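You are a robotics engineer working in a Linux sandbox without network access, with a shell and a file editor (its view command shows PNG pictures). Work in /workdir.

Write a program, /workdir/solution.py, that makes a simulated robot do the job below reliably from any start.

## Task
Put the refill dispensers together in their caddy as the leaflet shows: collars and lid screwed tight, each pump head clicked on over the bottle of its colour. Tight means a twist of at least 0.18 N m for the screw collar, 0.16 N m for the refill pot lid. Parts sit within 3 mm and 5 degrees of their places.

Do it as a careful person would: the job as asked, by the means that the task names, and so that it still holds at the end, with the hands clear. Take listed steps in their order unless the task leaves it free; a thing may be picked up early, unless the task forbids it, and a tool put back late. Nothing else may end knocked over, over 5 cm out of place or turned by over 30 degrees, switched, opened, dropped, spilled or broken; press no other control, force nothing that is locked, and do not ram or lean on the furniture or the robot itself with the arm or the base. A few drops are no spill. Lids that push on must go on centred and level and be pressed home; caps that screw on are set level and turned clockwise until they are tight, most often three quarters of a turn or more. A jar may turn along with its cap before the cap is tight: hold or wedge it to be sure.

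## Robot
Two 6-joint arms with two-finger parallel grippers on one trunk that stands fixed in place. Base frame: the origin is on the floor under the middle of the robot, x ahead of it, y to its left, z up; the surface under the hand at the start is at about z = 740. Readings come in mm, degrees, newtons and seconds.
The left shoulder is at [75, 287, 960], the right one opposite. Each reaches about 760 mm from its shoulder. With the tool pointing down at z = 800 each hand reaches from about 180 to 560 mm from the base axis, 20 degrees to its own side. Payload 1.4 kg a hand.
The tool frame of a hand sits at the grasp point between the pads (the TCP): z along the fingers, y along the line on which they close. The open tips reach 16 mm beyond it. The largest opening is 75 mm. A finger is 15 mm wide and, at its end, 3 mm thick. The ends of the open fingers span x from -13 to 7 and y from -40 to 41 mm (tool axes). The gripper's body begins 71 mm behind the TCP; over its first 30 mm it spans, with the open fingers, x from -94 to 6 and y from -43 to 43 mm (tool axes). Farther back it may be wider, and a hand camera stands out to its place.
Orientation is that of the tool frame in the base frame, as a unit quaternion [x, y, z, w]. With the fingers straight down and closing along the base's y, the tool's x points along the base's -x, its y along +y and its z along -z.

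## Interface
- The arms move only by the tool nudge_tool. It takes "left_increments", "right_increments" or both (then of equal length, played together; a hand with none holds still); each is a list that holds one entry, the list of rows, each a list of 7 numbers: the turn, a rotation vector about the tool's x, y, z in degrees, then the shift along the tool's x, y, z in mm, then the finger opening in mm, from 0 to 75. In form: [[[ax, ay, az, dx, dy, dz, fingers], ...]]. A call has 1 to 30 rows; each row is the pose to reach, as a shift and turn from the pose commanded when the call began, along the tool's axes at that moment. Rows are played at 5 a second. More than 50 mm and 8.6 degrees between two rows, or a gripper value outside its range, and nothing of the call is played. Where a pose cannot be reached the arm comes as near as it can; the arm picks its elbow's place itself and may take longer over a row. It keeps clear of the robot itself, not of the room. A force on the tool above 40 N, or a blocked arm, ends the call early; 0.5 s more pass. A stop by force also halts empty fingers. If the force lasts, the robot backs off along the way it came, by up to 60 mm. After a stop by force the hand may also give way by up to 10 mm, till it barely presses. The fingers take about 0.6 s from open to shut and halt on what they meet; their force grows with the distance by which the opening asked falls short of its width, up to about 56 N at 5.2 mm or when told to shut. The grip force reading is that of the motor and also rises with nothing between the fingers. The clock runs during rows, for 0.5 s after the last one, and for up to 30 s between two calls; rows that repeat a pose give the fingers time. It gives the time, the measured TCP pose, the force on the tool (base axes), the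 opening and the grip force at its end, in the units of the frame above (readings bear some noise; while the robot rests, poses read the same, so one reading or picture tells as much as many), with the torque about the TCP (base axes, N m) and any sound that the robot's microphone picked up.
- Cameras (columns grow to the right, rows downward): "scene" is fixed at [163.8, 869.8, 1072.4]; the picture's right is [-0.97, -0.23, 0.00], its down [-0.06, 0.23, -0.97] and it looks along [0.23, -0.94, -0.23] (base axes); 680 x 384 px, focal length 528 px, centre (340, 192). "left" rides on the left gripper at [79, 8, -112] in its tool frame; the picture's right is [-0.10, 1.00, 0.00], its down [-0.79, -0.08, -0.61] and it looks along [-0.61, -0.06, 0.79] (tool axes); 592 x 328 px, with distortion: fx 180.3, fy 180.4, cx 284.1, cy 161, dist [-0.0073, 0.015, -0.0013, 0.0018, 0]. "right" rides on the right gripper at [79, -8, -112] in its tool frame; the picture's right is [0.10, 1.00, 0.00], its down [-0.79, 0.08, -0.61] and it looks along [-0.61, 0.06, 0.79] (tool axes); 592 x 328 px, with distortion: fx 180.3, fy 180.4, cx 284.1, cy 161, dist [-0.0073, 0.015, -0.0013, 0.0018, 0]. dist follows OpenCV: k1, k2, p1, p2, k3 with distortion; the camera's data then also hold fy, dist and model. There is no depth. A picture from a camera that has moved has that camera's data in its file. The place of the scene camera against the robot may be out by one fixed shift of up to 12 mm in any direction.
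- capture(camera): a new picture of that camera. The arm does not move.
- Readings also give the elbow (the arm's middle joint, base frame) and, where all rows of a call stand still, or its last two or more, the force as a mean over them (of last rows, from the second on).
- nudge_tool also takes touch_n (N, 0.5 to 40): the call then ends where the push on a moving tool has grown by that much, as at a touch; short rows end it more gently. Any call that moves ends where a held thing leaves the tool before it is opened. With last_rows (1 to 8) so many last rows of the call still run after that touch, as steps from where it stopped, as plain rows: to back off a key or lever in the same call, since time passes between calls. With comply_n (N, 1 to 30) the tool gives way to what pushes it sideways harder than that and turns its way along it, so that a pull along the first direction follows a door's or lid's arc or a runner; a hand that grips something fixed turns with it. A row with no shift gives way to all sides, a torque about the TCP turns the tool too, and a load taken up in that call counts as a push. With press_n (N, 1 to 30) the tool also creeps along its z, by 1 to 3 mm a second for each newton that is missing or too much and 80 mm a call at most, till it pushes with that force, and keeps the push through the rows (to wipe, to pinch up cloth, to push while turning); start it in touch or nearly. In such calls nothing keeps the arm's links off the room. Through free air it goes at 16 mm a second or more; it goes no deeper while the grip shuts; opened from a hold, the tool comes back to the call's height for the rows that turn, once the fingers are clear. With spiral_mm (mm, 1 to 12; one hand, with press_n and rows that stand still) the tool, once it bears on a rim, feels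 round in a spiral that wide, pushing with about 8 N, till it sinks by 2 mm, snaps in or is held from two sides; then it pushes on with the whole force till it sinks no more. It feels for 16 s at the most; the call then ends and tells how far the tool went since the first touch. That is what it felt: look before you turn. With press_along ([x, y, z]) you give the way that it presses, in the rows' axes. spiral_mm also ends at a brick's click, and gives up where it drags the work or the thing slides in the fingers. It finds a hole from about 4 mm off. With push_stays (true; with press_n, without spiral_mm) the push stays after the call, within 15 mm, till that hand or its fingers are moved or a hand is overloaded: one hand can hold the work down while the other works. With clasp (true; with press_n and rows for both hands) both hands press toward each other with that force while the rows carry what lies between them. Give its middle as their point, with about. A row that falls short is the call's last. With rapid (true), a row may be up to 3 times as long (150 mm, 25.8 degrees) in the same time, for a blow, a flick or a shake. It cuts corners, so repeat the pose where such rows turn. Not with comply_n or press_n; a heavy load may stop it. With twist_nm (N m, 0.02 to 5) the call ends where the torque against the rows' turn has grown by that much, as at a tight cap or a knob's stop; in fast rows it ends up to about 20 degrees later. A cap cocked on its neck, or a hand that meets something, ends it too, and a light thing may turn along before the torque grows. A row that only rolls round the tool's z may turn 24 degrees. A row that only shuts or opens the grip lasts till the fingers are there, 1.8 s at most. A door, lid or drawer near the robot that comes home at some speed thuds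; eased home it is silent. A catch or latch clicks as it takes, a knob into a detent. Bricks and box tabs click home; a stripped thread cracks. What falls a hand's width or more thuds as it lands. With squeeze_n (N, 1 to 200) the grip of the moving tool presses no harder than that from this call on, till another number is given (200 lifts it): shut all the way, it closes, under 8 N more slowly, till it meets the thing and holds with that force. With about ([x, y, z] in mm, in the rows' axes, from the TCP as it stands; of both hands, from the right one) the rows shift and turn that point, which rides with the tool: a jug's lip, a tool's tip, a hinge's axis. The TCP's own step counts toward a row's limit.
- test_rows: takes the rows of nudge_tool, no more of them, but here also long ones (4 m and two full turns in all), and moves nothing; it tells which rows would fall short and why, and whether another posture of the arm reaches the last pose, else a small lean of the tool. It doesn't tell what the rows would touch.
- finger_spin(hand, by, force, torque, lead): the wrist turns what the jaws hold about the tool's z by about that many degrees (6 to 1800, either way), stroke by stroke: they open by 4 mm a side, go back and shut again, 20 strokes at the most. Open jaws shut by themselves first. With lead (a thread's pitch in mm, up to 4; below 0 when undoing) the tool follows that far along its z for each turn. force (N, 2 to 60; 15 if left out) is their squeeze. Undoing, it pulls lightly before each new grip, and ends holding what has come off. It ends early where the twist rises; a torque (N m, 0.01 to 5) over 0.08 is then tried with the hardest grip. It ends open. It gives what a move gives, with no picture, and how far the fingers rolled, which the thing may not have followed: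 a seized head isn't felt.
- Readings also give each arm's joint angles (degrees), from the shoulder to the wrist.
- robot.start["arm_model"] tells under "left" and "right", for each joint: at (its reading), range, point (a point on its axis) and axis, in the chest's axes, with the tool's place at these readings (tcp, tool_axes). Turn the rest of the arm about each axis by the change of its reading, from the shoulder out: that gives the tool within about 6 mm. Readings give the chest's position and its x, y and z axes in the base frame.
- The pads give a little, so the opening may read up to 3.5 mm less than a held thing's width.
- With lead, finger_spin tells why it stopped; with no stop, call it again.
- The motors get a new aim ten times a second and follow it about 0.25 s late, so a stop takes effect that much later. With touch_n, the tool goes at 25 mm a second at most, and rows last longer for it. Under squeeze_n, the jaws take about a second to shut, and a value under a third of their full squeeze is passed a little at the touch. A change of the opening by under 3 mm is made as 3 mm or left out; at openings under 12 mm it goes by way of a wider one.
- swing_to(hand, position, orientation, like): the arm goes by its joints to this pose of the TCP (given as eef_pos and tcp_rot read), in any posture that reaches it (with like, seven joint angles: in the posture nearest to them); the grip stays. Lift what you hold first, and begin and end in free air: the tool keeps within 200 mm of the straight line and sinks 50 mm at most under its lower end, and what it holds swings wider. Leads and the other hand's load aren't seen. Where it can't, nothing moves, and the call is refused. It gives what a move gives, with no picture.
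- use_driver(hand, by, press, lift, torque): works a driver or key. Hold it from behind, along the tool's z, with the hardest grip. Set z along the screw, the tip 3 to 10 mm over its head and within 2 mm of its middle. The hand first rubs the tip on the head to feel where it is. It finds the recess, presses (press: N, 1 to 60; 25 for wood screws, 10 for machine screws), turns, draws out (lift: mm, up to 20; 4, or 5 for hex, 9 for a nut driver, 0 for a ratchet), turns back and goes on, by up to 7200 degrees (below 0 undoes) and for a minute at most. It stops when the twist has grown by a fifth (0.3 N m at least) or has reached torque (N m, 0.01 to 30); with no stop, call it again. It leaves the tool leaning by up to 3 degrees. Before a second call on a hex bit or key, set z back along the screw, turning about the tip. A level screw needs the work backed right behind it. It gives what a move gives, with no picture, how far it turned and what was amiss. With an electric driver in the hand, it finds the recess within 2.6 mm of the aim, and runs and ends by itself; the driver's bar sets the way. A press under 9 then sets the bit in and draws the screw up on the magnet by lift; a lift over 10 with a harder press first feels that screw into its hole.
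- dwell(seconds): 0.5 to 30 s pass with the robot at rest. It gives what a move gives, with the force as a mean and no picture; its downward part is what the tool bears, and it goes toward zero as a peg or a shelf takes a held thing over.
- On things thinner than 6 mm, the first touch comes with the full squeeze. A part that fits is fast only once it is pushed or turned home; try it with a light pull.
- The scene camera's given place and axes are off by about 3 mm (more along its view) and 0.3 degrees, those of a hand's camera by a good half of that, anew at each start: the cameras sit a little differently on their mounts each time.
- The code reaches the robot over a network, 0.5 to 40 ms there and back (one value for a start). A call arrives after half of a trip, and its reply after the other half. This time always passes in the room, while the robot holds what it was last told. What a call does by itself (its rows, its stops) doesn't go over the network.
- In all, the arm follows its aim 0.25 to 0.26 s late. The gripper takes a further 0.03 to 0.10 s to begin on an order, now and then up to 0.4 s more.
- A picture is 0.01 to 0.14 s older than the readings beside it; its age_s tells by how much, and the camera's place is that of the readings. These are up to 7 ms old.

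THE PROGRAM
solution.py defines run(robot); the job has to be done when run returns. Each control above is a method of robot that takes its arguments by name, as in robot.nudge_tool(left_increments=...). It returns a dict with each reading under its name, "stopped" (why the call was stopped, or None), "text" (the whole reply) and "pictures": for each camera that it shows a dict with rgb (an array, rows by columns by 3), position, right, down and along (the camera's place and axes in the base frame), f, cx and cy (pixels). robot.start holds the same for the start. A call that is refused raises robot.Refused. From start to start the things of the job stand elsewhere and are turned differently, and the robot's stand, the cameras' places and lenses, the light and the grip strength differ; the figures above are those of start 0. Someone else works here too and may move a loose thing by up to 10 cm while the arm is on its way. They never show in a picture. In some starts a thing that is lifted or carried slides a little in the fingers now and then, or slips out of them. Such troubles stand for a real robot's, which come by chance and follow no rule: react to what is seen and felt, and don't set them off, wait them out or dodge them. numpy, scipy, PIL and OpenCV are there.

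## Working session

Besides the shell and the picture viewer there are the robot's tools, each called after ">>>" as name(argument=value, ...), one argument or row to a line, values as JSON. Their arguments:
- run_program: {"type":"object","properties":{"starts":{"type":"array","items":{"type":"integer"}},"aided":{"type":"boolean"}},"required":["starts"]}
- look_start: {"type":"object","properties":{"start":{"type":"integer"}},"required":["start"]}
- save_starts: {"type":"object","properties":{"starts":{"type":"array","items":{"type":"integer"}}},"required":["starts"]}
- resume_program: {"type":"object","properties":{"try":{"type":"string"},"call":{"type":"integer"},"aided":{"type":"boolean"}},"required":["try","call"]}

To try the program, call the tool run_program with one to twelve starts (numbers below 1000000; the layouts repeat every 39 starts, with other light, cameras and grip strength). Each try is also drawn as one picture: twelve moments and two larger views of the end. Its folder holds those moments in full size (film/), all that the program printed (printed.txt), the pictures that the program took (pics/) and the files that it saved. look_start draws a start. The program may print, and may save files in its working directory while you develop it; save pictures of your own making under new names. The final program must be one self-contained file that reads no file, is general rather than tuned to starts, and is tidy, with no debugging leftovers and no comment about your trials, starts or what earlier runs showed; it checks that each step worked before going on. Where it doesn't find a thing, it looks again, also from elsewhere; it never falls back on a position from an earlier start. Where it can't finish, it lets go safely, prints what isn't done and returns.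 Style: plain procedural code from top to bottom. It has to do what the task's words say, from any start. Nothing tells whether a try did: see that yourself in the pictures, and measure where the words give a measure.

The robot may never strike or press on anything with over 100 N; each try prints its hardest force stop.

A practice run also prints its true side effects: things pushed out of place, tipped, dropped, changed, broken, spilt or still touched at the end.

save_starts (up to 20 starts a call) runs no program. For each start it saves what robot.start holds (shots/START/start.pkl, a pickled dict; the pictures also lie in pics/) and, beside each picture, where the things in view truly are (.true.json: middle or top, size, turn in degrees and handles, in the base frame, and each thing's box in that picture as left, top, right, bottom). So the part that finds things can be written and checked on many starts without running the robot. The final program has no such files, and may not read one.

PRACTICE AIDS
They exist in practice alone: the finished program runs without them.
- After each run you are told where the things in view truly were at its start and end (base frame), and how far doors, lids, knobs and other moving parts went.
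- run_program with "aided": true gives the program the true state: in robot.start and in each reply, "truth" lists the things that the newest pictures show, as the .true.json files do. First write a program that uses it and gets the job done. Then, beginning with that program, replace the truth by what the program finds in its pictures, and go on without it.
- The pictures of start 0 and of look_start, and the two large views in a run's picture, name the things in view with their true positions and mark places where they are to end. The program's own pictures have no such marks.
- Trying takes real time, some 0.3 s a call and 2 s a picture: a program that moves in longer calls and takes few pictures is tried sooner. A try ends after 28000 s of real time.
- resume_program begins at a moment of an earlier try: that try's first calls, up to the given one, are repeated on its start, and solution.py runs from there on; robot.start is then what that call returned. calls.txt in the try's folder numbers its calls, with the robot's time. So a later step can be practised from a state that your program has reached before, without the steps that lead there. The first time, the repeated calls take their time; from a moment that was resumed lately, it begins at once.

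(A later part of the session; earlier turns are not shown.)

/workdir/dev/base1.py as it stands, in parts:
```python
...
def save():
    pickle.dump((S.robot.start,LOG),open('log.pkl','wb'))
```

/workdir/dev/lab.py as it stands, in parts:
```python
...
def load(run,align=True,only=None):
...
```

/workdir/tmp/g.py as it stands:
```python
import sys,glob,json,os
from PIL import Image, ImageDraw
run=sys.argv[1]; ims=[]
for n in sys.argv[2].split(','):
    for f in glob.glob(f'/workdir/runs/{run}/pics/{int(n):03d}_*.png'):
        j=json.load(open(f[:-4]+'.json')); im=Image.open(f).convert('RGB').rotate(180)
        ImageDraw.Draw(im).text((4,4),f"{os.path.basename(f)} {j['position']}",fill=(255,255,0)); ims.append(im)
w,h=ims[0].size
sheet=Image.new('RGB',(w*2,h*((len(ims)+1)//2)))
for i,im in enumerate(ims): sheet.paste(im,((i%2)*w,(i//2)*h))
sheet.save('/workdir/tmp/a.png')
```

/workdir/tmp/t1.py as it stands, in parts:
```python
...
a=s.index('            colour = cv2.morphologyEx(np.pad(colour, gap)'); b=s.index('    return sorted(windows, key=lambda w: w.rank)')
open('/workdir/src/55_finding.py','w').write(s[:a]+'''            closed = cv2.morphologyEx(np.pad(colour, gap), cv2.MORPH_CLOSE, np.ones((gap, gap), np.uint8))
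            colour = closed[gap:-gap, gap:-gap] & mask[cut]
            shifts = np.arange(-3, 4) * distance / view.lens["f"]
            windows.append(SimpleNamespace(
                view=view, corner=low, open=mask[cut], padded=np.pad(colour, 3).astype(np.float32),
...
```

```bash
cd /workdir && sed -n 2140,2258p solution.py
```

```text
    kind = S.holding[hand].kind
    catch, rest, force = CATCH[kind], REST[kind], FEEL[kind]
    through = catch - min(3.5, (catch - rest) / 2)
    creep(hand, raised(base, catch - 2) @ inverse(S.holding[hand].held), 2)
    bear(hand, raised(base, catch - 2), force - 1.5)
    for radii in ((0.5, 2.5), (2.5, 4.5)):
        bear(hand, raised(base, catch), force, radii, 3)
        if height_over(hand, base) < through:
            break
    height = through + 1
    while rest + 1 < height_over(hand, base) < height - 1:
        height = height_over(hand, base)
        lower = pose([*held_pose(hand)[:2, 3], base[2, 3] + max(height - 6, rest)], base[:3, :3])
        bear(hand, lower, force - 0.5, (1, 1), 1)
    return height_over(hand, base) < min(rest + 6, through)


def press_on(hand, base):
    """Sets the held head on its stem and presses ever harder while it sinks; tells whether it has snapped on."""
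    touch, S.snapped = raised(base, CATCH["head"] - 2), False
    creep(hand, touch @ inverse(S.holding[hand].held), 2)
    bear(hand, touch, 1.5)
    top = height_over(hand, base)
    bear(hand, touch, FEEL["head"], (0.5, 2.5), 3)
    for force in (8, 13, 17, 21, 25, 29):
        bear(hand, pose([*held_pose(hand)[:2, 3], base[2, 3] + REST["head"]], base[:3, :3]), force)
        if S.snapped or not 0.17 * force < top - height_over(hand, base) < 3 + 0.4 * force:
            break
    return S.snapped


def check_seat(thing, pocket, height):
    """Looks, if need be also from elsewhere, whether a part sits at this height in its pocket; gives its turn there."""
    thing.seat = pocket, height
    follow_caddy()
    for angle, allowed in ((None, 3.2), (0, 3.2), (50, 5)):
        view = look(S.working) if angle is None else look_at(centre(thing), 170, parts_in(pocket), slant(angle))
        sight_pocket(view, pocket)
        seat = thing.T
        seen = refit(thing, [view], [0.5, 0.5, 3, 1, 1, standing(thing, 2)[5]]) and thing.match > 0.55
        miss, thing.T = difference(thing.T, seat), seat
        if seen and abs(miss[2]) < allowed:
            return miss[5]
    thing.seat = None
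    raise Mishap("it does not sit in its place")


def place_caddy():
    """Stands the caddy where both hands can work on it."""
    if not S.front_known:
        locate_caddy()
        find_front()
        S.front_known = True
    plan = fetch(S.caddy, caddy_places, False)
    set_down(plan.hand, plan.goal, plan.goal)
    locate_caddy()


def put_in(thing, pocket):
    """Puts a jar into its pocket, an insert into its bottle, a cap on its neck or a head on its stem."""
    kind = thing.kind
    plan = fetch(thing, lambda: [(0, seat_at(pocket, REST[kind]))], True)
    hand = plan.hand
    bring_over(hand, pocket, plan.turn)
    for ahead, aside in TRIALS:
        travel(hand, seat_at(pocket, HOVER[kind][0]) @ plan.turn @ inverse(thing.held))
        base = sight_pocket(check_load(hand), pocket) @ plan.turn
        if descend(hand, base):
            base = sight_pocket(look(hand) if kind == "insert" else check_load(hand), pocket) @ plan.turn
            base = pose(rot_z(bearing(tool(hand)[:, 1]) - 90) @ [ahead, aside, 0]) @ base
            hold_at(hand, raised(base, CATCH[kind] + 3))
            if press_on(hand, base) if kind == "head" else feel_in(hand, base):
                break
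        relax(hand)
        withdraw(hand, HOVER[kind][0] - height_over(hand, base))
    else:
        raise Mishap("it does not go in")
    relax(hand)
    thing.seat = pocket, (HOME if kind == "head" else REST)[kind]
    let_go(hand, 55 if kind == "bottle" else 40)


def set_in(thing, pocket):
    """Puts a part in its place unless it is there already, and checks it; gives its turn against that place.

    A part that was last known over its pocket may have dropped in, so every second attempt looks there first.
    """
    if thing.seat is None and S.attempt % 2 and thing.T is not None and (thing.kind != "head" or S.snapped):
        if np.linalg.norm(centre(thing)[:2] - seat_at(pocket, 0)[:2, 3]) < 20:
            thing.seat = pocket, (HOME if thing.kind == "head" else REST)[thing.kind]
    if thing.seat is None:
        put_in(thing, pocket)
    return check_seat(thing, *thing.seat)


def screw_on(cap, pocket):
    set_in(cap, pocket)
    screw(cap)
    check_seat(cap, pocket, HOME[cap.kind])


def click_on(head, pocket):
    """Clicks a head on and turns it till its nozzle points to the caddy's front."""
    for allowed in (2.5, 2.8, 3.1, 3.5):
        askew = set_in(head, pocket)
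        if abs(askew) < allowed:
            return
        options = stances(head, [(0, head.T)], True, True)
        if not options:
            break
        hand, grip = min(options, key=lambda option: options[option][0] + 2 * (option[0] != S.working))
        as_it_is = turned(head.T @ grip_pose("head", *grip), head.T[:3, 3], askew * UP)
        travel(hand, raised(as_it_is, 25), 30)
        settle(hand, as_it_is, 0.8)
        shut_on(hand, GRIP["head"][0], 15)
        creep(hand, turned(tool(hand), head.T[:3, 3], -np.sign(askew) * (abs(askew) - 1) * UP))
        relax(hand)
        set_fingers(hand, 30)
        withdraw(hand, 40)
```

```bash
cd /workdir && python3 tmp/g.py 057_start78039 793,795,807,809,812,814,825,827,840,844,886,888,897,899,994
```

```text
(no output)
```

View /workdir/tmp/a.png

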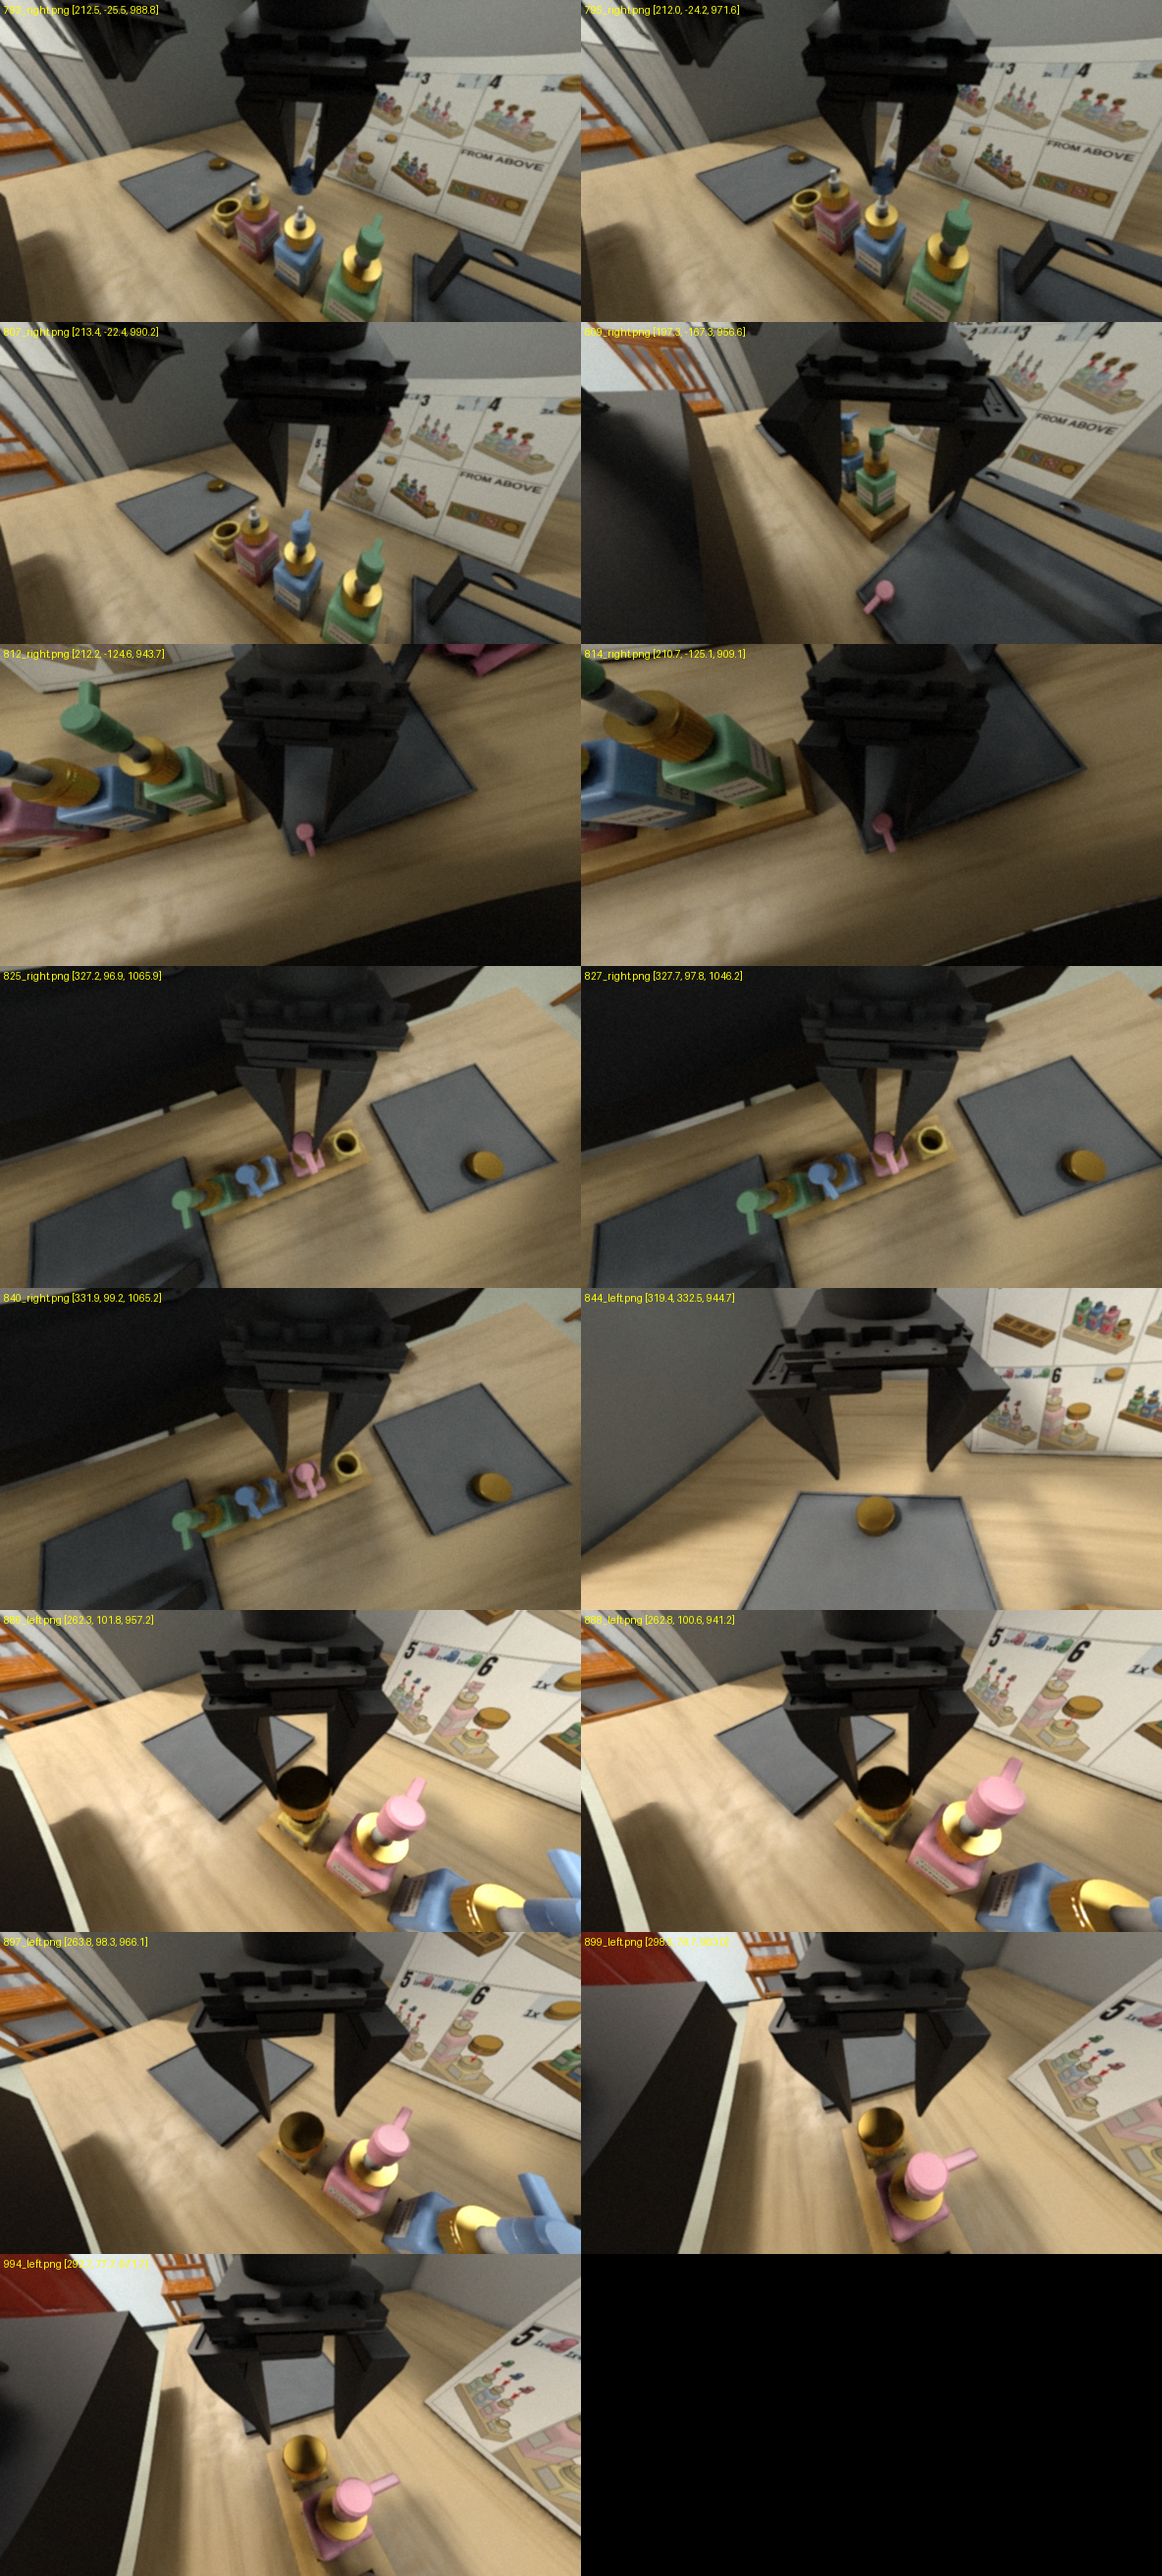

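```bash
cd /workdir && cat > tmp/z.py <<'E'
import sys,glob,json,os
from PIL import Image, ImageDraw
run=sys.argv[1]; ims=[]
box=tuple(map(int,sys.argv[3].split(','))) if len(sys.argv)>3 else (255,130,365,240)
for n in sys.argv[2].split(','):
    for f in glob.glob(f'/workdir/runs/{run}/pics/{int(n):03d}_*.png'):
        im=Image.open(f).convert('RGB').rotate(180).crop(box).resize((300,300),Image.BICUBIC).point(lambda v:int(255*(v/255)**0.6))
        ImageDraw.Draw(im).text((4,4),os.path.basename(f),fill=(255,255,0)); ims.append(im)
sheet=Image.new('RGB',(1200,300*((len(ims)+3)//4)))
for i,im in enumerate(ims): sheet.paste(im,((i%4)*300,(i//4)*300))
sheet.save('/workdir/tmp/a.png')
E
python3 tmp/z.py 057_start78039 765,768,770,774,776,778,780,782,793,795,807,825
```

```text
(no output)
```

View /workdir/tmp/a.png

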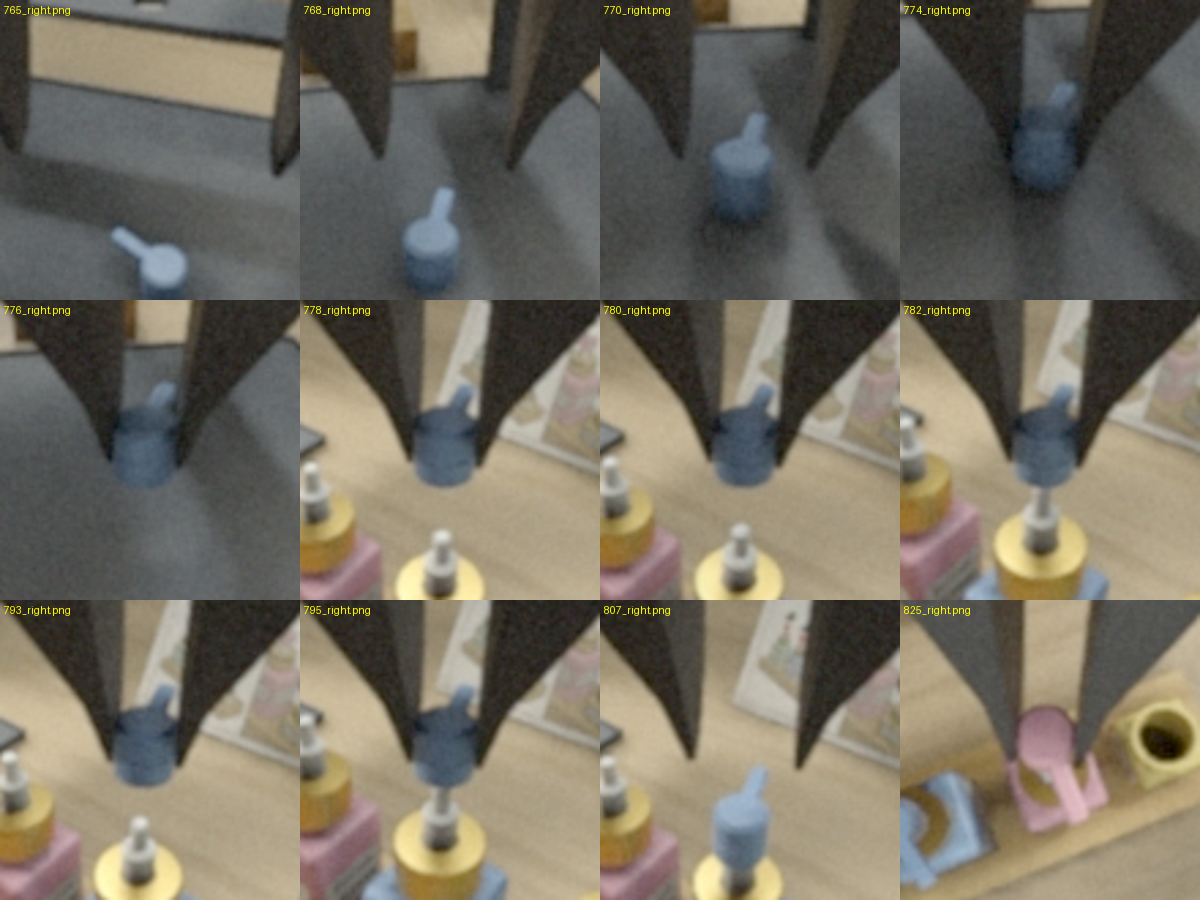

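```bash
cd /workdir && cat > tmp/top.py <<'E'
"""top.py run pics z cx cy: pictures laid flat on the plane at height z (x up, y left)"""
import sys,glob,json,os,cv2,numpy as np
run=sys.argv[1]; z=float(sys.argv[3]); cx,cy=map(float,sys.argv[4:6]); ims=[]
for n in sys.argv[2].split(','):
    for f in glob.glob(f'/workdir/runs/{run}/pics/{int(n):03d}_*.png'):
        j=json.load(open(f[:-4]+'.json')); im=cv2.imread(f)
        R=np.array([j['right'],j['down'],j['along']]); p=np.array(j['position'])
        v,u=np.mgrid[0:300,0:600]; P=np.stack([cx+(150-v)/2.5,cy+(300-u)/2.5,np.full(u.shape,z)],-1)
        Q=(P-p)@R.T; Q[Q[...,2]<5]=[1e4,1e4,5]
        K=np.array([[j['f'],0,j['cx']],[0,j['fy'],j['cy']],[0,0,1]])
        px=cv2.projectPoints(Q.reshape(-1,3),np.zeros(3),np.zeros(3),K,np.array(j['dist'],float))[0].reshape(300,600,2).clip(-1e3,1e3).astype(np.float32)
        o=cv2.remap(im,px[...,0],px[...,1],cv2.INTER_CUBIC); o=(255*(o/255)**0.7).astype(np.uint8)
        cv2.putText(o,os.path.basename(f),(4,14),0,.5,(0,255,255)); ims.append(o)
if len(ims)%2: ims.append(ims[0]*0)
cv2.imwrite('/workdir/tmp/a.png',np.vstack([np.hstack(ims[i:i+2]) for i in range(0,len(ims),2)]))
E
python3 tmp/top.py 057_start78039 807,809,812,825,840,897 880 325 25; awk '$1>=748 && $1<=770' runs/057_start78039/calls.txt | awk '{printf "%s:%s:%s ", $1,$2,substr($4,1,2)}'
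```

```text
748:1404.5:nu 749:1405.6:nu 750:1407.8:nu 751:1407.8:ca 752:1411.6:nu 753:1411.6:ca 754:1418.8:nu 755:1418.8:ca 756:1420.9:nu 757:1420.9:ca 758:1422.9:nu 759:1423.8:nu 760:1425.0:nu 761:1425.0:ca 762:1426.8:nu 763:1426.8:ca 764:1434.3:nu 765:1439.2:nu 766:1439.2:ca 767:1440.5:nu 768:1440.5:ca 769:1443.1:nu 770:1443.1:ca 
```

View /workdir/tmp/a.png

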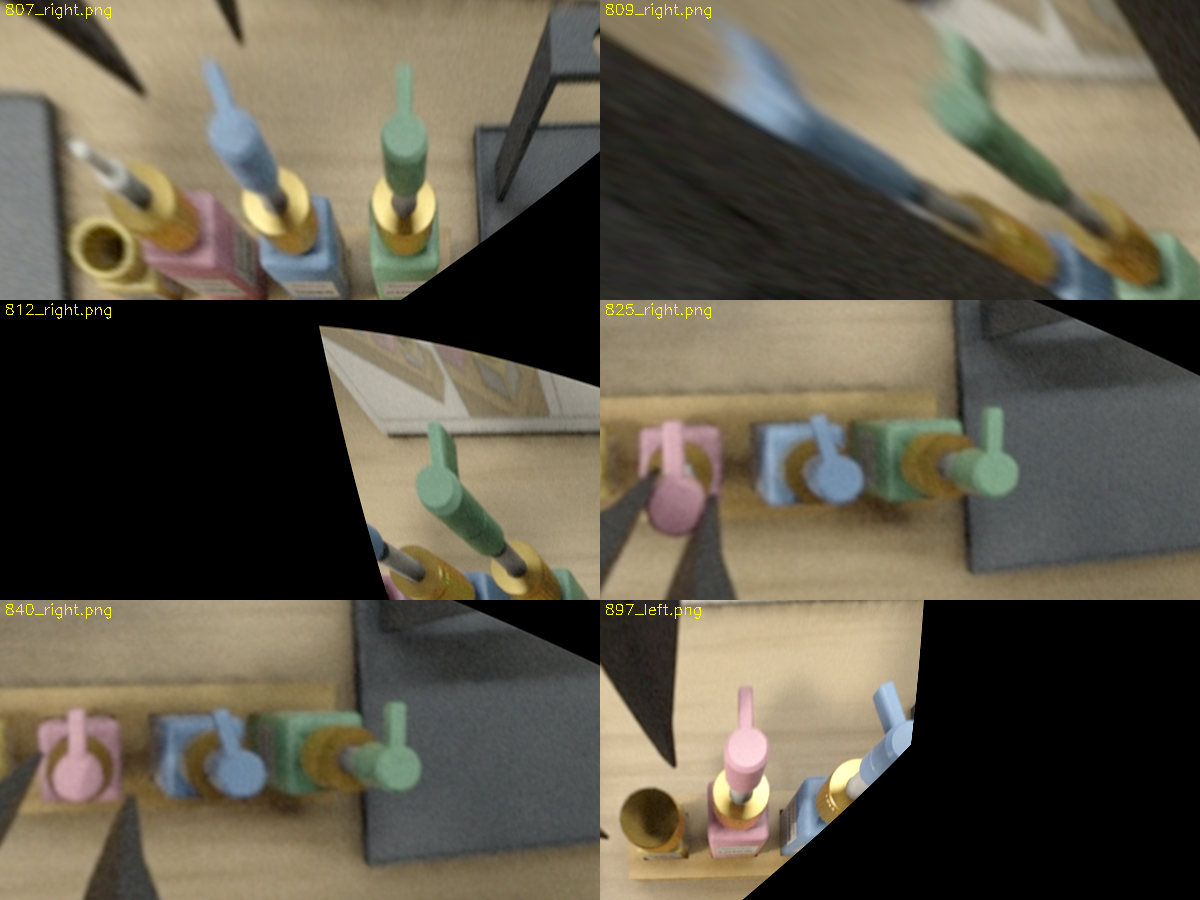

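```bash
cd /workdir; wc -l src/*.py; grep -n "^def " src/*.py | sed 's/:def /:/; s/(.*//' | awk -F: '{a[$1]=a[$1]" "$3} END {for (k in a) print k, a[k]}' | sort
```

```text
   199 src/10_geometry.py
   174 src/20_shapes.py
   187 src/30_vision.py
    32 src/35_colours.py
   177 src/40_motion.py
   137 src/50_calibration.py
   251 src/55_finding.py
   139 src/60_clear.py
   204 src/62_looking.py
   201 src/65_grips.py
   281 src/70_handling.py
    99 src/75_screwing.py
   258 src/80_job.py
  2339 total
src/10_geometry.py  note rot_x rot_y rot_z rot rot_vector pose inverse apply moved difference raised turned unit wrap bearing heading tilt_of tool_axes shoulder arm_chain forward jacobian joints_for sag tool_at joints_at joint_room
src/20_shapes.py  box drum extent edge_rows spaced ring flanks frame posts jar cap outline seat_pose is_hidden finger_corners
src/30_vision.py  mount_of camera_pose project free_of_gripper make_view vivid sample top_view is_two_faced visible_edges nearest_edges fit_edges caddy_guesses
src/35_colours.py  tints learn_wood colours
src/40_motion.py  read_pose take call tool aim width filled aim_here play check_way eased straight sweep go set_fingers look begin lead_for creep settle
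src/50_calibration.py  polar_pose swing parking_pose park vantage sight_caddy set_errors calibrate survey study_caddy learn_the_arms
src/55_finding.py  new_thing things_of hulls silhouette unexplained share_maps best_patch find_furniture ground_at middle_of centre resting likeness windows_round climb spots_for edge_match shows_socket find_all find
src/60_clear.py  gripper_balls thing_balls placed gap_to clearance headroom hand_balls arm_balls drawn_in travel stance_cost
src/62_looking.py  hidden_share viewpoint look_at slant standing refit rack_places in_rack loose_parts resight sweeps locate follow_caddy seat_at likely_caddies locate_caddy lettering find_front
src/65_grips.py  grips is_endwise grip_width grip_pose sinking stack_at stances in_the_way endings link room_map room_for free_places plan_relay plan_drag caddy_places
src/70_handling.py  held_pose measure_load check_load shut_on pick empty leave_rack withdraw let_go bear relax hold_at set_down drag move_away fetch put_aside feel_down ease_aside recover
src/75_screwing.py  high_grip stroke_range best_strokes arc yaw_on twist_of tighten screw
src/80_job.py  parts_in sight_pocket height_over bring_over descend feel_in press_on check_seat place_caddy put_in set_in screw_on click_on next_of look_round stand_back achieve run
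```

```bash
cd /workdir && sed -n '/^def vivid/,/^def caddy_guesses/p' src/30_vision.py; sed -n '/^def standing/,/^def rack_places/p;/^def resight/,/^def sweeps/p' src/62_looking.py; sed -n '/^def held_pose/,/^def shut_on/p' src/70_handling.py
```

```text
def vivid(view):
    """The picture with colour and shade stressed, in which a coloured thing stands out even in shadow."""
    if view.vivid is None:
        light = np.log(view.image + 30)
        shade = light.mean(2, keepdims=True)
        view.vivid = np.dstack([190 * (light - shade), 110 * shade])
    return view.vivid


def sample(image, pixels, method=cv2.INTER_LINEAR):
    grid = pixels.astype(np.float32).reshape(-1, pixels.shape[-2], 2)
    values = cv2.remap(image, grid, None, method)
    return values.reshape(pixels.shape[:-1] + image.shape[2:])


def top_view(view, z, xs, ys):
    """The picture laid on a level plane, rows along x and columns along y, and where it is valid."""
    grid = np.stack(np.broadcast_arrays(xs[:, None], ys[None, :], float(z)), -1)
    pixels = project(view.lens, view.camera, grid)
    steep = unit(view.camera[:3, 3] - grid)[..., 2] > 0.3
    return sample(view.image, pixels), (sample(view.free, pixels) == 255) & steep


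def is_two_faced(kind, T):
    """Whether it is a collar on its side, whose two ends look too much alike to go by."""
    return kind == "collar" and abs(T[2, 2]) < 0.5


def visible_edges(view, thing, T, others):
    """Edge samples of a thing at pose T that the view shows: local points, pixels and normals.

    The caddy is seen together with the jars in it.
    """
    eye = apply(inverse(T), view.camera[:3, 3])
    riders = [other for other in others if other.seat and thing.kind == "caddy"]
    blinds = [(other, inverse(seat_pose(*other.seat)) if other in riders else inverse(other.T) @ T) for other in others]
    bodies = [(thing, np.eye(4))] + [(jar, seat_pose(*jar.seat)) for jar in riders if jar.kind in JARS]
    edges = []
    for body, place in bodies:
        points, directions, shown = outline(body.kind, apply(inverse(place), eye))
        if is_two_faced(body.kind, T):
            shown &= np.hypot(points[:, 0], points[:, 1]) > 13
        points = apply(place, points)
        for other, into in blinds + [(thing, np.eye(4))]:
            if other is not body:
                shown &= ~is_hidden(apply(into, eye), apply(into, points), other.kind, 1.5)
        edges.append(np.c_[points, directions][shown])
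    local, directions = np.split(np.vstack(edges), 2, axis=1)
    pixels = project(view.lens, view.camera, apply(T, local))
    along = unit(project(view.lens, view.camera, apply(T, local + directions)) - pixels)
    mask = view.bare if thing.kind == "head" else view.free
    seen = sample(mask, pixels) == 255 if len(local) else np.zeros(0, bool)
    return local[seen], pixels[seen], np.c_[-along[seen, 1], along[seen, 0]]


def nearest_edges(image, pixels, normals, reach):
    """How far along each normal the picture has an edge, and how strong it is."""
    steps = np.arange(-reach - 1, reach + 1.01, 0.5)
    across = pixels[:, None] + steps[None, :, None] * normals[:, None]
    along = np.c_[normals[:, 1], -normals[:, 0]][:, None]
    profile = sum(sample(image, across + k * along, cv2.INTER_CUBIC) for k in (-1, 0, 1)) / 3
    slope = np.linalg.norm(profile[:, 3:] - profile[:, :-3], axis=2)
    places = (steps[3:] + steps[:-3]) / 2
    is_peak = (slope[:, 1:-1] >= slope[:, :-2]) & (slope[:, 1:-1] > slope[:, 2:])
    merit = is_peak * np.sqrt(slope[:, 1:-1]) * np.exp(-0.5 * (places[1:-1] / (0.8 * reach)) ** 2)
    row, k = np.arange(len(pixels)), merit.argmax(1) + 1
    a, b, c = slope[row, k - 1], slope[row, k], slope[row, k + 1]
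    offset = places[k] + 0.5 * np.clip(0.5 * (a - c) / np.minimum(a - 2 * b + c, -1e-6), -0.5, 0.5)
    return offset, b * (merit.max(1) > 0)


def fit_edges(thing, T, views, spread, reaches=(3, 2, 2), others=(), swell=1e-4, about=None):
    """Moves pose T till the thing's edges lie on those of the views.

    spread limits the shifts and turns, which are those of the frame named about where there is one;
    swell limits the share by which blur may make the thing look larger or smaller.
    """
    prior, middle, size, freedoms = T, extent(thing.kind)[0], 0.0, np.eye(7)
    if about is not None:
        freedoms = block_diag(about[:3, :3], about[:3, :3], 1)
        freedoms[:3, 3:6] = np.radians(np.cross(about[:3, :3].T, (T - about)[:3, 3])).T
    stiffness = np.linalg.inv(freedoms @ np.diag(np.r_[spread, swell] ** 2) @ freedoms.T)
    for reach in reaches:
        slopes, misses, weights = [np.zeros((0, 7))], [np.zeros(0)], [np.zeros(0)]
        for view in views:
            points, pixels, normals = visible_edges(view, thing, T, others)
            if len(points):
                points = points + size * (points - middle)
                pixels = project(view.lens, view.camera, apply(T, points))
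                image = vivid(view) if thing.kind == "head" else view.image
                offset, strength = nearest_edges(image, pixels, normals, reach)
                nudged = [apply(moved(T, 0.01 * e), points) for e in np.eye(6)]
                nudged.append(apply(T, points + 0.01 * (points - middle)))
                slopes.append(100 * ((project(view.lens, view.camera, np.array(nudged)) - pixels) * normals).sum(2).T)
                misses.append(offset)
                weights.append(np.clip(strength / 22, 0, 1) ** 2)
        A, miss, weight = np.vstack(slopes), np.concatenate(misses), np.concatenate(weights)
        step, pull = np.zeros(7), stiffness @ np.r_[difference(prior, T), -size]
        for scale in (reach / 2, reach / 3, reach / 5, reach / 5):
            w = weight / (1 + ((miss - A @ step) / scale) ** 2) / 0.5 ** 2
            information = A.T @ (A * w[:, None])
            step = np.linalg.solve(information + stiffness, A.T @ (w * miss) + pull)
        T, size = moved(T, step[:6]), size + step[6]
    agree = (np.abs(miss - A @ step) < 0.8) * np.sqrt(weight)
    return SimpleNamespace(T=T, information=information[:6, :6], count=len(miss), match=agree.sum() / max(len(miss), 1))


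def caddy_guesses(view):
def standing(thing, loose, upward=0.3):
    """The freedoms of a thing that stands on something."""
    is_round = thing.kind in ("lid", "collar", "insert") and abs(thing.T[2, 2]) > 0.9
    return [loose, loose, upward, 0.1, 0.1, 0.01 if is_round else loose * (3 if thing.kind == "head" else 1)]


def refit(thing, views, spread, reaches=(4, 3, 2, 2), scatter=0.0, about=None):
    """Fits a thing anew near its known pose; tells whether the views bear that out, None where they hide it."""
    others = [other for other in things_of("rack", *RESTS) if other is not thing]
    shifts = [np.zeros(3)] + [scatter * heading(angle) for angle in range(0, 360, 60) if scatter]
    yaws = (0, -8, 8) if thing.kind in ("head", *JARS) and spread[5] > 2 else (0,)
    starts = [moved(thing.T, np.r_[shift, 0, 0, yaw]) for shift in shifts for yaw in yaws]
    fits = [fit_edges(thing, T, views, spread, reaches, others, SWELL[thing.kind], about) for T in starts]
    weights = [1, 1, 1, 0, 0, 0.5 * (thing.kind in JARS)]
    fit = max(fits, key=lambda fit: fit.match - 0.012 * np.linalg.norm(difference(fit.T, thing.T) * weights))
    note("  refit", thing.kind, fit.count, round(fit.match, 2), difference(fit.T, thing.T))
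    if fit.count < 12:
        return None
    is_plain = thing is S.rack or thing is S.caddy and sum(other.seat is not None for other in others) < 4
    if fit.match < (0.55 if is_plain else 0.45):
        return False
    thing.T, thing.match = fit.T, fit.match
    if thing is S.caddy:
        follow_caddy()
    return True


def rack_places():
def resight(thing, views, loose, reaches=(4, 3, 2, 2), scatter=0.0):
    """Like refit for a thing that stands about; an insert in the rack is placed by the rack."""
    if in_rack(thing):
        rack, board = S.rack, things_of("board")[0]
        rack.T = board.T @ pose([0, RACK_Y, BOARD_TOP])
        if refit(rack, views[-1:], [4, 4, 1, 0.2, 0.2, 2], (6, 4, 3, 2, 2), 6):
            board.T = pose([*apply(rack.T, [0, -RACK_Y, 0])[:2], TABLE], rot_z(bearing(rack.T[:, 0])))
            S.bay.T = rack.T
            for insert in filter(in_rack, things_of("insert")):
                insert.T = min(rack_places(), key=lambda T: np.linalg.norm((T - insert.T)[:3, 3]))
            sight = pose(thing.T[:3, 3], rot_z(bearing((thing.T - views[-1].camera)[:, 3])))
            return refit(thing, views, [0.3, 1.5, 0.3, 0.1, 0.1, 0.01], (3, 2, 2), about=sight)
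    is_grazing = unit(views[-1].camera[:3, 3] - centre(thing))[2] < 0.45
    return refit(thing, views, standing(thing, loose, 1.5 if is_grazing else 0.3), reaches, scatter)


def sweeps(last):
def held_pose(hand):
    return tool(hand) @ S.holding[hand].held


def measure_load(thing, views, T, before):
    """The pose of a thing in the fingers of a tool at T; it may have slid down and tipped about their line."""
    others, swell = [other for other in things_of("rack", *RESTS) if other is not thing], SWELL[thing.kind]
    pads = pose(apply(T, [0, 0, GRIP[thing.kind][2]]), rot_z(bearing(T[:, 1]) - 90))
    tips = thing.kind in ("bottle", "pot", "insert")
    firm = fit_edges(thing, before, views, [0.15, 0.4, 0.15, 0.2, 0.2, 0.3], (2, 2), others, swell, pads)
    tilts = (0,) if not tips else (0, -4, 4) if firm.match > 0.4 else range(-32, 33, 4)
    slid = max((fit_edges(thing, turned(raised(before, -slide), pads[:3, 3], tilt * pads[:3, 1]), views,
                          [0.15, 0.4, 2, 0.2, 2 if tips else 0.5, 0.3], (3, 2, 2), others, swell, pads)
                for slide in (0, 3, 6, 9, 12) for tilt in tilts),
               key=lambda fit: fit.match - 0.006 * np.abs(difference(fit.T, before)[2:]).sum())
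    drift = np.abs(difference(firm.T, before)[:3]).max()
    has_slid = slid.match > max(firm.match + 0.1 - 0.15 * (drift > 1), 0.6) and slid.T[2, 3] < before[2, 3] + 1
    return slid if has_slid else firm


def check_load(hand):
    """Measures anew how the held thing lies in the fingers; a thin insert is seen against three backgrounds."""
    thing, start, views = S.holding[hand], aim(hand), []
    for aside in (-9, 9, 0) if thing.kind == "insert" else (0,):
        if views or aside:
            go(hand, start @ pose([0, aside, 0]))
        views.append(look(hand))
    for view in views:
        view.camera = views[-1].camera
    fit = measure_load(thing, views, tool(hand), held_pose(hand))
    note("  load", thing.kind, fit.count, round(fit.match, 2), difference(fit.T, held_pose(hand)), width(hand))
    thing.T, thing.held = fit.T, inverse(tool(hand)) @ fit.T
    return views[-1]


def shut_on(hand, expected, squeeze):
```

```bash
cd /workdir && sed -n '/^def pick/,/^def empty/p' src/70_handling.py | tail -n +18; sed -n '/^def sight_pocket/,/^def feel_in/p' src/80_job.py; grep -n -i "head" src/20_shapes.py; sed -n '/^def silhouette/,/^def unexplained/p;/^def likeness/,/^def windows_round/p;/^def climb/,/^def spots_for/p' src/55_finding.py; cat src/35_colours.py; cat dev/lab.py
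```

```text
        raise Mishap("the hand does not get down to it")
    if is_endwise(kind, plan.take[0]) and thing.T[2, 2] < 0.9:
        creep(hand, over(-6), 2)
    shut_on(hand, size, 20 if is_endwise(kind, plan.take[0]) else SQUEEZE[kind])
    T = tool(hand)
    thing.T = pose(-T[:3, 1] * (inverse(T) @ thing.T @ grip)[1, 3]) @ thing.T
    if kind in JARS:  # the pads have turned its flat sides their way
        thing.T = turned(thing.T, centre(thing), UP * difference(T, thing.T @ grip)[5])
        refit(thing, [look(hand)], [3, 3, 0.3, 0.1, 0.1, 0.2], scatter=4.5)
    else:  # a shallow grip may have squeezed it along the pads
        refit(thing, [look(hand)], standing(thing, 0.4 if in_rack(thing) else 1.5), scatter=5 if miss[2] > 6 else 1.5)
    thing.home, thing.held, thing.grip_width, S.holding[hand] = thing.T, inverse(T) @ thing.T, width(hand), thing
    note("  shut", width(hand), difference(thing.held, inverse(grip)))
    S.load[hand] = lead_for(hand, S.q[hand], UP * WEIGHT[kind], np.zeros(3))
    go(hand, raised(aim(hand), 92 if in_rack(thing) else 25), pace=12)
    if kind != "insert":
        leave_rack(hand)
        check_load(hand)


def empty(hand):
def sight_pocket(view, pocket):
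    """Measures where the caddy and the jar in a pocket stand; gives the pose of that jar's foot or of the pocket."""
    seen = refit(S.caddy, [view], standing(S.caddy, 3))
    follow_caddy()
    axis = seat_at(pocket, 0)
    for part in parts_in(pocket):
        is_telling = part.kind in JARS or part.kind in ("lid", "collar") and not seen
        if is_telling and refit(part, [view], standing(part, 1)):
            axis[:2, 3], seen = part.T[:2, 3], seen or part.match > 0.6
    if not seen:
        raise Mishap("the caddy is not where it was")
    for part in parts_in(pocket):
        part.T = raised(axis, part.seat[1])
    return axis


def height_over(hand, base):
    return held_pose(hand)[2, 3] - base[2, 3]


def bring_over(hand, pocket, turn):
    """Holds a part high over its pocket, and has the caddy looked for where it is not below."""
    thing = S.holding[hand]
    tops = [part.seat[1] + 2 * middle_of(part.kind)[2] for part in S.things if part.seat is not None]
    height = max(HOVER[thing.kind][0], max(tops, default=0) + 10)
    for _ in range(3):
        high = drawn_in(hand, seat_at(pocket, height) @ turn @ inverse(thing.held))
        if high is None:
            raise Mishap("the caddy is out of reach")
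        travel(hand, high)
        if refit(S.caddy, [look(hand)], standing(S.caddy, 4), (6, 4, 3, 2, 2)):
            break
        locate_caddy()


def descend(hand, base):
    """Lowers the held part to just over where it may catch; tells whether nothing has held it up."""
    return all(hold_at(hand, raised(base, height), 1.2) for height in HOVER[S.holding[hand].kind][1:])


def feel_in(hand, base):
21:# Each thing's origin is the middle of its foot. The caddy's logo and a head's nozzle face -y.
28:    "head": [drum(9, 0, 18), box(3, 9, 11.5, 16, cy=-17)],
63:    out = np.array([heading(a) for a in np.linspace(0, 360, int(2 * np.pi * radius / gap), endpoint=False)])
77:        out, across = heading(turn), heading(turn + 90) * (half - rounding)
86:    for first, second in itertools.product(map(heading, (0, 180)), map(heading, (90, 270))):
99:        out, across = heading(turn), heading(turn + 90)
120:    "head": np.vstack([cap(9, 18, 2.5, 3.2, 1.8), frame(3, 8.5, 11.5, 1.6, cy=-17.5, face=-1, crease=False),
129:SWELL = {"bottle": 0.015, "pot": 0.015, "lid": 0.02, "collar": 0.03, "head": 0.04, "insert": 0.02,
def silhouette(view, kind, T, corner=(0, 0), size=None):
    """The pixels that a thing at pose T covers, in the whole picture or in a window of it."""
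    mask = np.zeros(size or view.free.shape, np.uint8)
    for points in hulls(kind):
        points = apply(T, points)
        if ((points - view.camera[:3, 3]) @ view.camera[:3, 2]).min() > 5:
            pixels = np.clip(project(view.lens, view.camera, points) - corner, -2000, 2000)
            cv2.fillConvexPoly(mask, cv2.convexHull(np.round(8 * pixels).astype(np.int32)), 1, shift=3)
    return mask


def unexplained(view, thing):
def likeness(thing, T, windows):
    """How well a thing at pose T matches its colour in the windows, from 0 to 1; each may be a little off."""
    both = either = 0.0
    for w in windows:
        shape = silhouette(w.view, thing.kind, T, w.corner, w.open.shape)
        inside, around = (cv2.matchTemplate(w.padded, mask.astype(np.float32), cv2.TM_CCORR)
                          for mask in (shape, cv2.dilate(shape, w.margin) - shape))
        shown = np.count_nonzero(shape & w.open)
        best = (w.discount * inside / (shown + around + 1)).argmax()
        both += w.weight * min(inside.flat[best], shown) * w.discount.flat[best]
        either += w.weight * (shown + around.flat[best])
    return both / max(either, 1e-9)


def windows_round(thing, point, views, masks):
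def climb(thing, R, place, windows):
    """Shifts and turns a resting thing for as long as it covers its colour better."""
    x = np.array([place[0], place[1], 0.0])
    best = likeness(thing, resting(thing.kind, R, x), windows)
    for size in (5, 2.5, 1.2):
        for step in size * np.vstack([np.diag([1, 1, 3]), np.diag([-1, -1, -3])]):
            for _ in range(4):
                score = likeness(thing, resting(thing.kind, rot_z((x + step)[2]) @ R, x + step), windows)
                if score <= best:
                    break
                x, best = x + step, score
    return best, resting(thing.kind, rot_z(x[2]) @ R, x)


def spots_for(thing, views, masks):
# ---------------------------------------------------------------- colours

def tints(image):
    """Red against green, blue against green, and brightness, on a logarithmic scale."""
    light = np.log(image + 4.0)
    return np.stack([light[..., 0] - light[..., 1], light[..., 2] - light[..., 1], light[..., 1]], -1)


def learn_wood(views):
    """Notes the tint of the table in each camera; all colours are told against it."""
    xs, ys = np.arange(260, 560, 8.0), np.arange(-450, 450, 8.0)
    for hand in SIDE:
        tops = [top_view(view, TABLE, xs, ys) for view in views if view.hand == hand]
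        pixels = tints(np.vstack([image[valid] for image, valid in tops]))
        warmth = pixels[:, 0] - pixels[:, 1]
        S.wood[hand] = np.median(pixels[np.abs(warmth - np.percentile(warmth, 60)) < 0.15], 0)


def colours(view):
    """A mask of the picture for each colour."""
    if view.masks is None:
        red, blue, light = np.moveaxis(tints(cv2.GaussianBlur(view.image, (0, 0), 0.7)) - S.wood[view.hand], -1, 0)
        yellowish = (red + 0.3 * blue < -0.065) & (blue < 0.02 + 0.14 * (light > 0.3))
        masks = {"green": (red < -0.26) & (blue < 0.24) & (red + 0.4 * blue < -0.22),
                 "blue": (blue - red > 0.68) & (red < -0.24) & (blue > 0.36),
                 "pink": (red > 0.04) & (blue > 0.2),
                 "gold": (red > -0.24) & ((blue < -0.26) | yellowish),
                 "wood": (blue - red < 0.12) & (np.abs(red) < 0.15), "pale": blue - red > 0.14,
                 "white": (np.abs(red + 0.16) < 0.11) & (np.abs(blue - 0.31) < 0.14) & (light > -0.15)}
        masks["gold"] = cv2.morphologyEx(masks["gold"].astype(np.uint8), cv2.MORPH_OPEN, np.ones((3, 3), np.uint8)) > 0
        view.masks = {name: mask & (light > -2.3) & (view.free > 0) for name, mask in masks.items()}
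    return view.masks
import glob, pickle, sys, time, os, json
for f in sorted(glob.glob('/workdir/src/*.py')): exec(compile(open(f).read(),f,'exec'))
sys.path.insert(0,'/workdir/dev')
from view import *
np.set_printoptions(precision=2, suppress=True, linewidth=200)
def T_of(p,q): return pose(p,Rotation.from_quat(q).as_matrix())
def camT(p):
    R=np.array([p['right'],p['down'],p['along']]).T; U,_,V=np.linalg.svd(R); return pose(p['position'],U@V)
def overlay(view,items,k=3,crop=None,others=()):
    im=cv2.resize(view.lens['rgb'],None,fx=k,fy=k,interpolation=cv2.INTER_CUBIC)
    cs,_=cv2.findContours(cv2.resize(view.free,None,fx=k,fy=k,interpolation=cv2.INTER_NEAREST),cv2.RETR_LIST,cv2.CHAIN_APPROX_NONE); cv2.drawContours(im,cs,-1,(0,0,255),1)
    allp=[]
    for th,T in items:
        P,uv,n=visible_edges(view,th,T,[o for o in others if o is not th])
        if not len(P): continue
        d,s=nearest_edges(view.image,uv,n,2); allp.append(uv)
        for a,e,q in zip(uv,d,s): cv2.circle(im,tuple(np.round((a+.5)*k-.5).astype(int)),1 if k<5 else 2,(0,255,0) if abs(e)<.6 and q>10 else (255,0,0),-1)
    if crop and allp:
        uv=np.vstack(allp); lo=np.maximum(uv.min(0)-crop,0)*k; hi=(uv.max(0)+crop)*k; im=im[int(lo[1]):int(hi[1]),int(lo[0]):int(hi[0])]
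    return np.ascontiguousarray(im[::-1,::-1])
def truths(st,L):
    TR={}
    for l in [st]+L:
        for t in l.get('truth',[]): TR[t['name'],tuple(t['centre'])]=t
    return list(TR.values())
def load(run,align=True,only=None):
    D=pickle.load(open(f'/workdir/runs/{run}/log.pkl','rb'))
    S.zero={};S.stand={};S.flange={}; set_errors(D['errors']); V=[]; files=pic_files(run); w=dict(left=75,right=75)
    for l in D['log']:
        if l['call']=='capture':
            h=l['args']['camera']
            if h=='scene': continue
            if only and l['n'] not in only: continue
            if 'rgb' not in l['pictures'][h]: l['pictures'][h]['rgb']=np.array(Image.open(files[l['n']]).convert('RGB'))
            v=make_view(h,l['pictures'][h],l['q'][h],w[h]); v.n=l['n']; v.truth=l.get('truth'); v.things=l.get('things'); V.append(v)
        elif 'left_width' in l: w={h:l[h+'_width'] for h in SIDE}
    if align and D['truth']:
        t=D['truth']['bottle caddy'][0]; T=pose([*t['centre'][:2],740],rot_z(t['yaw']))
        fs=[s for s in (sight_caddy(v,[T]) for v in V[:22:3]) if s and np.linalg.norm(s.T[:3,3]-T[:3,3])<25]
        d=np.median([difference(s.T,T) for s in fs],0); d[2:5]=0; A=T@inverse(moved(T,d)); D['align']=A
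        for h in SIDE: S.stand[h]=A@S.stand[h]
        for v in V: v.camera=camera_pose(v)
    return D,V
def mosaic(V,z=740,step=1.5):
    xs,ys=np.arange(100,800,step),np.arange(-650,650,step); acc=0;W=0
    for v in V:
        im,ok=top_view(v,z,xs,ys); g=np.stack(np.broadcast_arrays(xs[:,None],ys[None,:],float(z)),-1)-v.camera[:3,3]
        w=ok*(abs(g[...,2])/np.linalg.norm(g,axis=2))**12; acc=acc+im*w[...,None]; W=W+w
    im=(acc/(W[...,None]+1e-12)).astype(np.uint8)[::-1,::-1].copy()
    for x in range(100,800,100): cv2.line(im,(0,int((xs[-1]-x)/step)),(len(ys),int((xs[-1]-x)/step)),(0,255,255),1)
    for y in range(-600,650,100): cv2.line(im,(int((ys[-1]-y)/step),0),(int((ys[-1]-y)/step),len(xs)),(0,255,255) if y else (255,0,0),1)
    return im
def load2(run,n):
    ns={}; exec(open('/workdir/dev/cal.py').read().split('def use_cal')[0],ns)
    D=pickle.load(open(f'/workdir/runs/{run}/log.pkl','rb'))
    S.zero={};S.stand={};S.flange={}; set_errors(np.array(ns['CAL'][n][0])); V={}; w={h:D['start'][h+'_width'] for h in SIDE}
    for h in SIDE: S.stand[h]=np.array(ns['CAL'][n][1])@S.stand[h]
    for l in D['log']:
        if l['call']=='capture':
            h=l['args']['camera']
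            if h=='scene': continue
            v=make_view(h,l['pictures'][h],l['q'][h],w[h]); v.n=l['n']; v.truth=l.get('truth'); v.w=w[h]; V[v.n]=v
        elif 'left_width' in l: w={h:l[h+'_width'] for h in SIDE}
    return D,V
def rectify(v,O,ex,ey,us,vs,k=6,grid=10):
    u=np.arange(us[0],us[1],1/k); w=np.arange(vs[1],vs[0],-1/k)
    P=np.array(O,float)+u[None,:,None]*np.array(ex)+w[:,None,None]*np.array(ey)
    im=sample(v.lens['rgb'],project(v.lens,v.camera,P),cv2.INTER_CUBIC).copy()
    for a in range(-300,300,grid):
        for b in range(-300,300,grid):
            if us[0]<a<us[1] and vs[0]<b<vs[1]: cv2.circle(im,(int((a-us[0])*k),int((vs[1]-b)*k)),2 if a and b else 3,(255,0,0),-1)
    return im
def facing(v,p,us,vs,k=6,grid=10):
    d=unit((np.array(p,float)-v.camera[:3,3])*[1,1,0]); return rectify(v,p,np.cross(d,UP),UP,us,vs,k,grid)
def zoom(v,p,half=40,k=5):
    u=project(v.lens,v.camera,np.array([p],float))[0]; im=cv2.getRectSubPix(v.lens['rgb'],(2*half,2*half),tuple(map(float,np.round(u)+.5)))
    return cv2.resize(im[::-1,::-1],None,fx=k,fy=k,interpolation=cv2.INTER_CUBIC)
def scatter(xs,ys,lim,title,size=300):
    im=np.full((size,size,3),255,np.uint8); f=lambda v,l:int(size/2+v/l*size/2)
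    for g in np.arange(-5,5,.5): cv2.line(im,(f(g,lim[0]),0),(f(g,lim[0]),size),(220,)*3 if g else (0,0,0)); cv2.line(im,(0,f(g,lim[1])),(size,f(g,lim[1])),(220,)*3 if g else (0,0,0))
    for (x,y),c in zip(zip(xs,ys),[(255,0,0),(0,0,255),(0,160,0),(0,0,0)]):
        for a,b in zip(x,y): cv2.circle(im,(f(a,lim[0]),f(-b,lim[1])),2,c,-1)
    cv2.putText(im,title,(4,14),0,.45,(0,0,0)); return im
def load3(run):
    import re
    D,V=load(run,False); w=open(f'/workdir/runs/{run}/printed.txt').read().strip().split('\n')[-1]
    a=[float(x) for x in re.findall(r'-?\d+\.?\d*',w)]; t=D['truth']['bottle caddy'][0]
    T=pose(a[:3],rot_z(t['yaw']+wrap(a[3]-t['yaw'],180))); D['caddy']=pose([*t['centre'][:2],740],rot_z(t['yaw'])); A=D['caddy']@inverse(T)
    for h in SIDE: S.stand[h]=A@S.stand[h]
    for v in V: v.camera=camera_pose(v)
    return D,V
S.wood={}
def classes(v):
    im=np.zeros(v.image.shape,np.uint8)
    for k,c in dict(green=(0,200,0),blue=(0,90,255),pink=(255,0,200),gold=(255,200,0),grey=(70,70,70),white=(255,255,255)).items(): im[colours(v)[k]]=c
    return im
```

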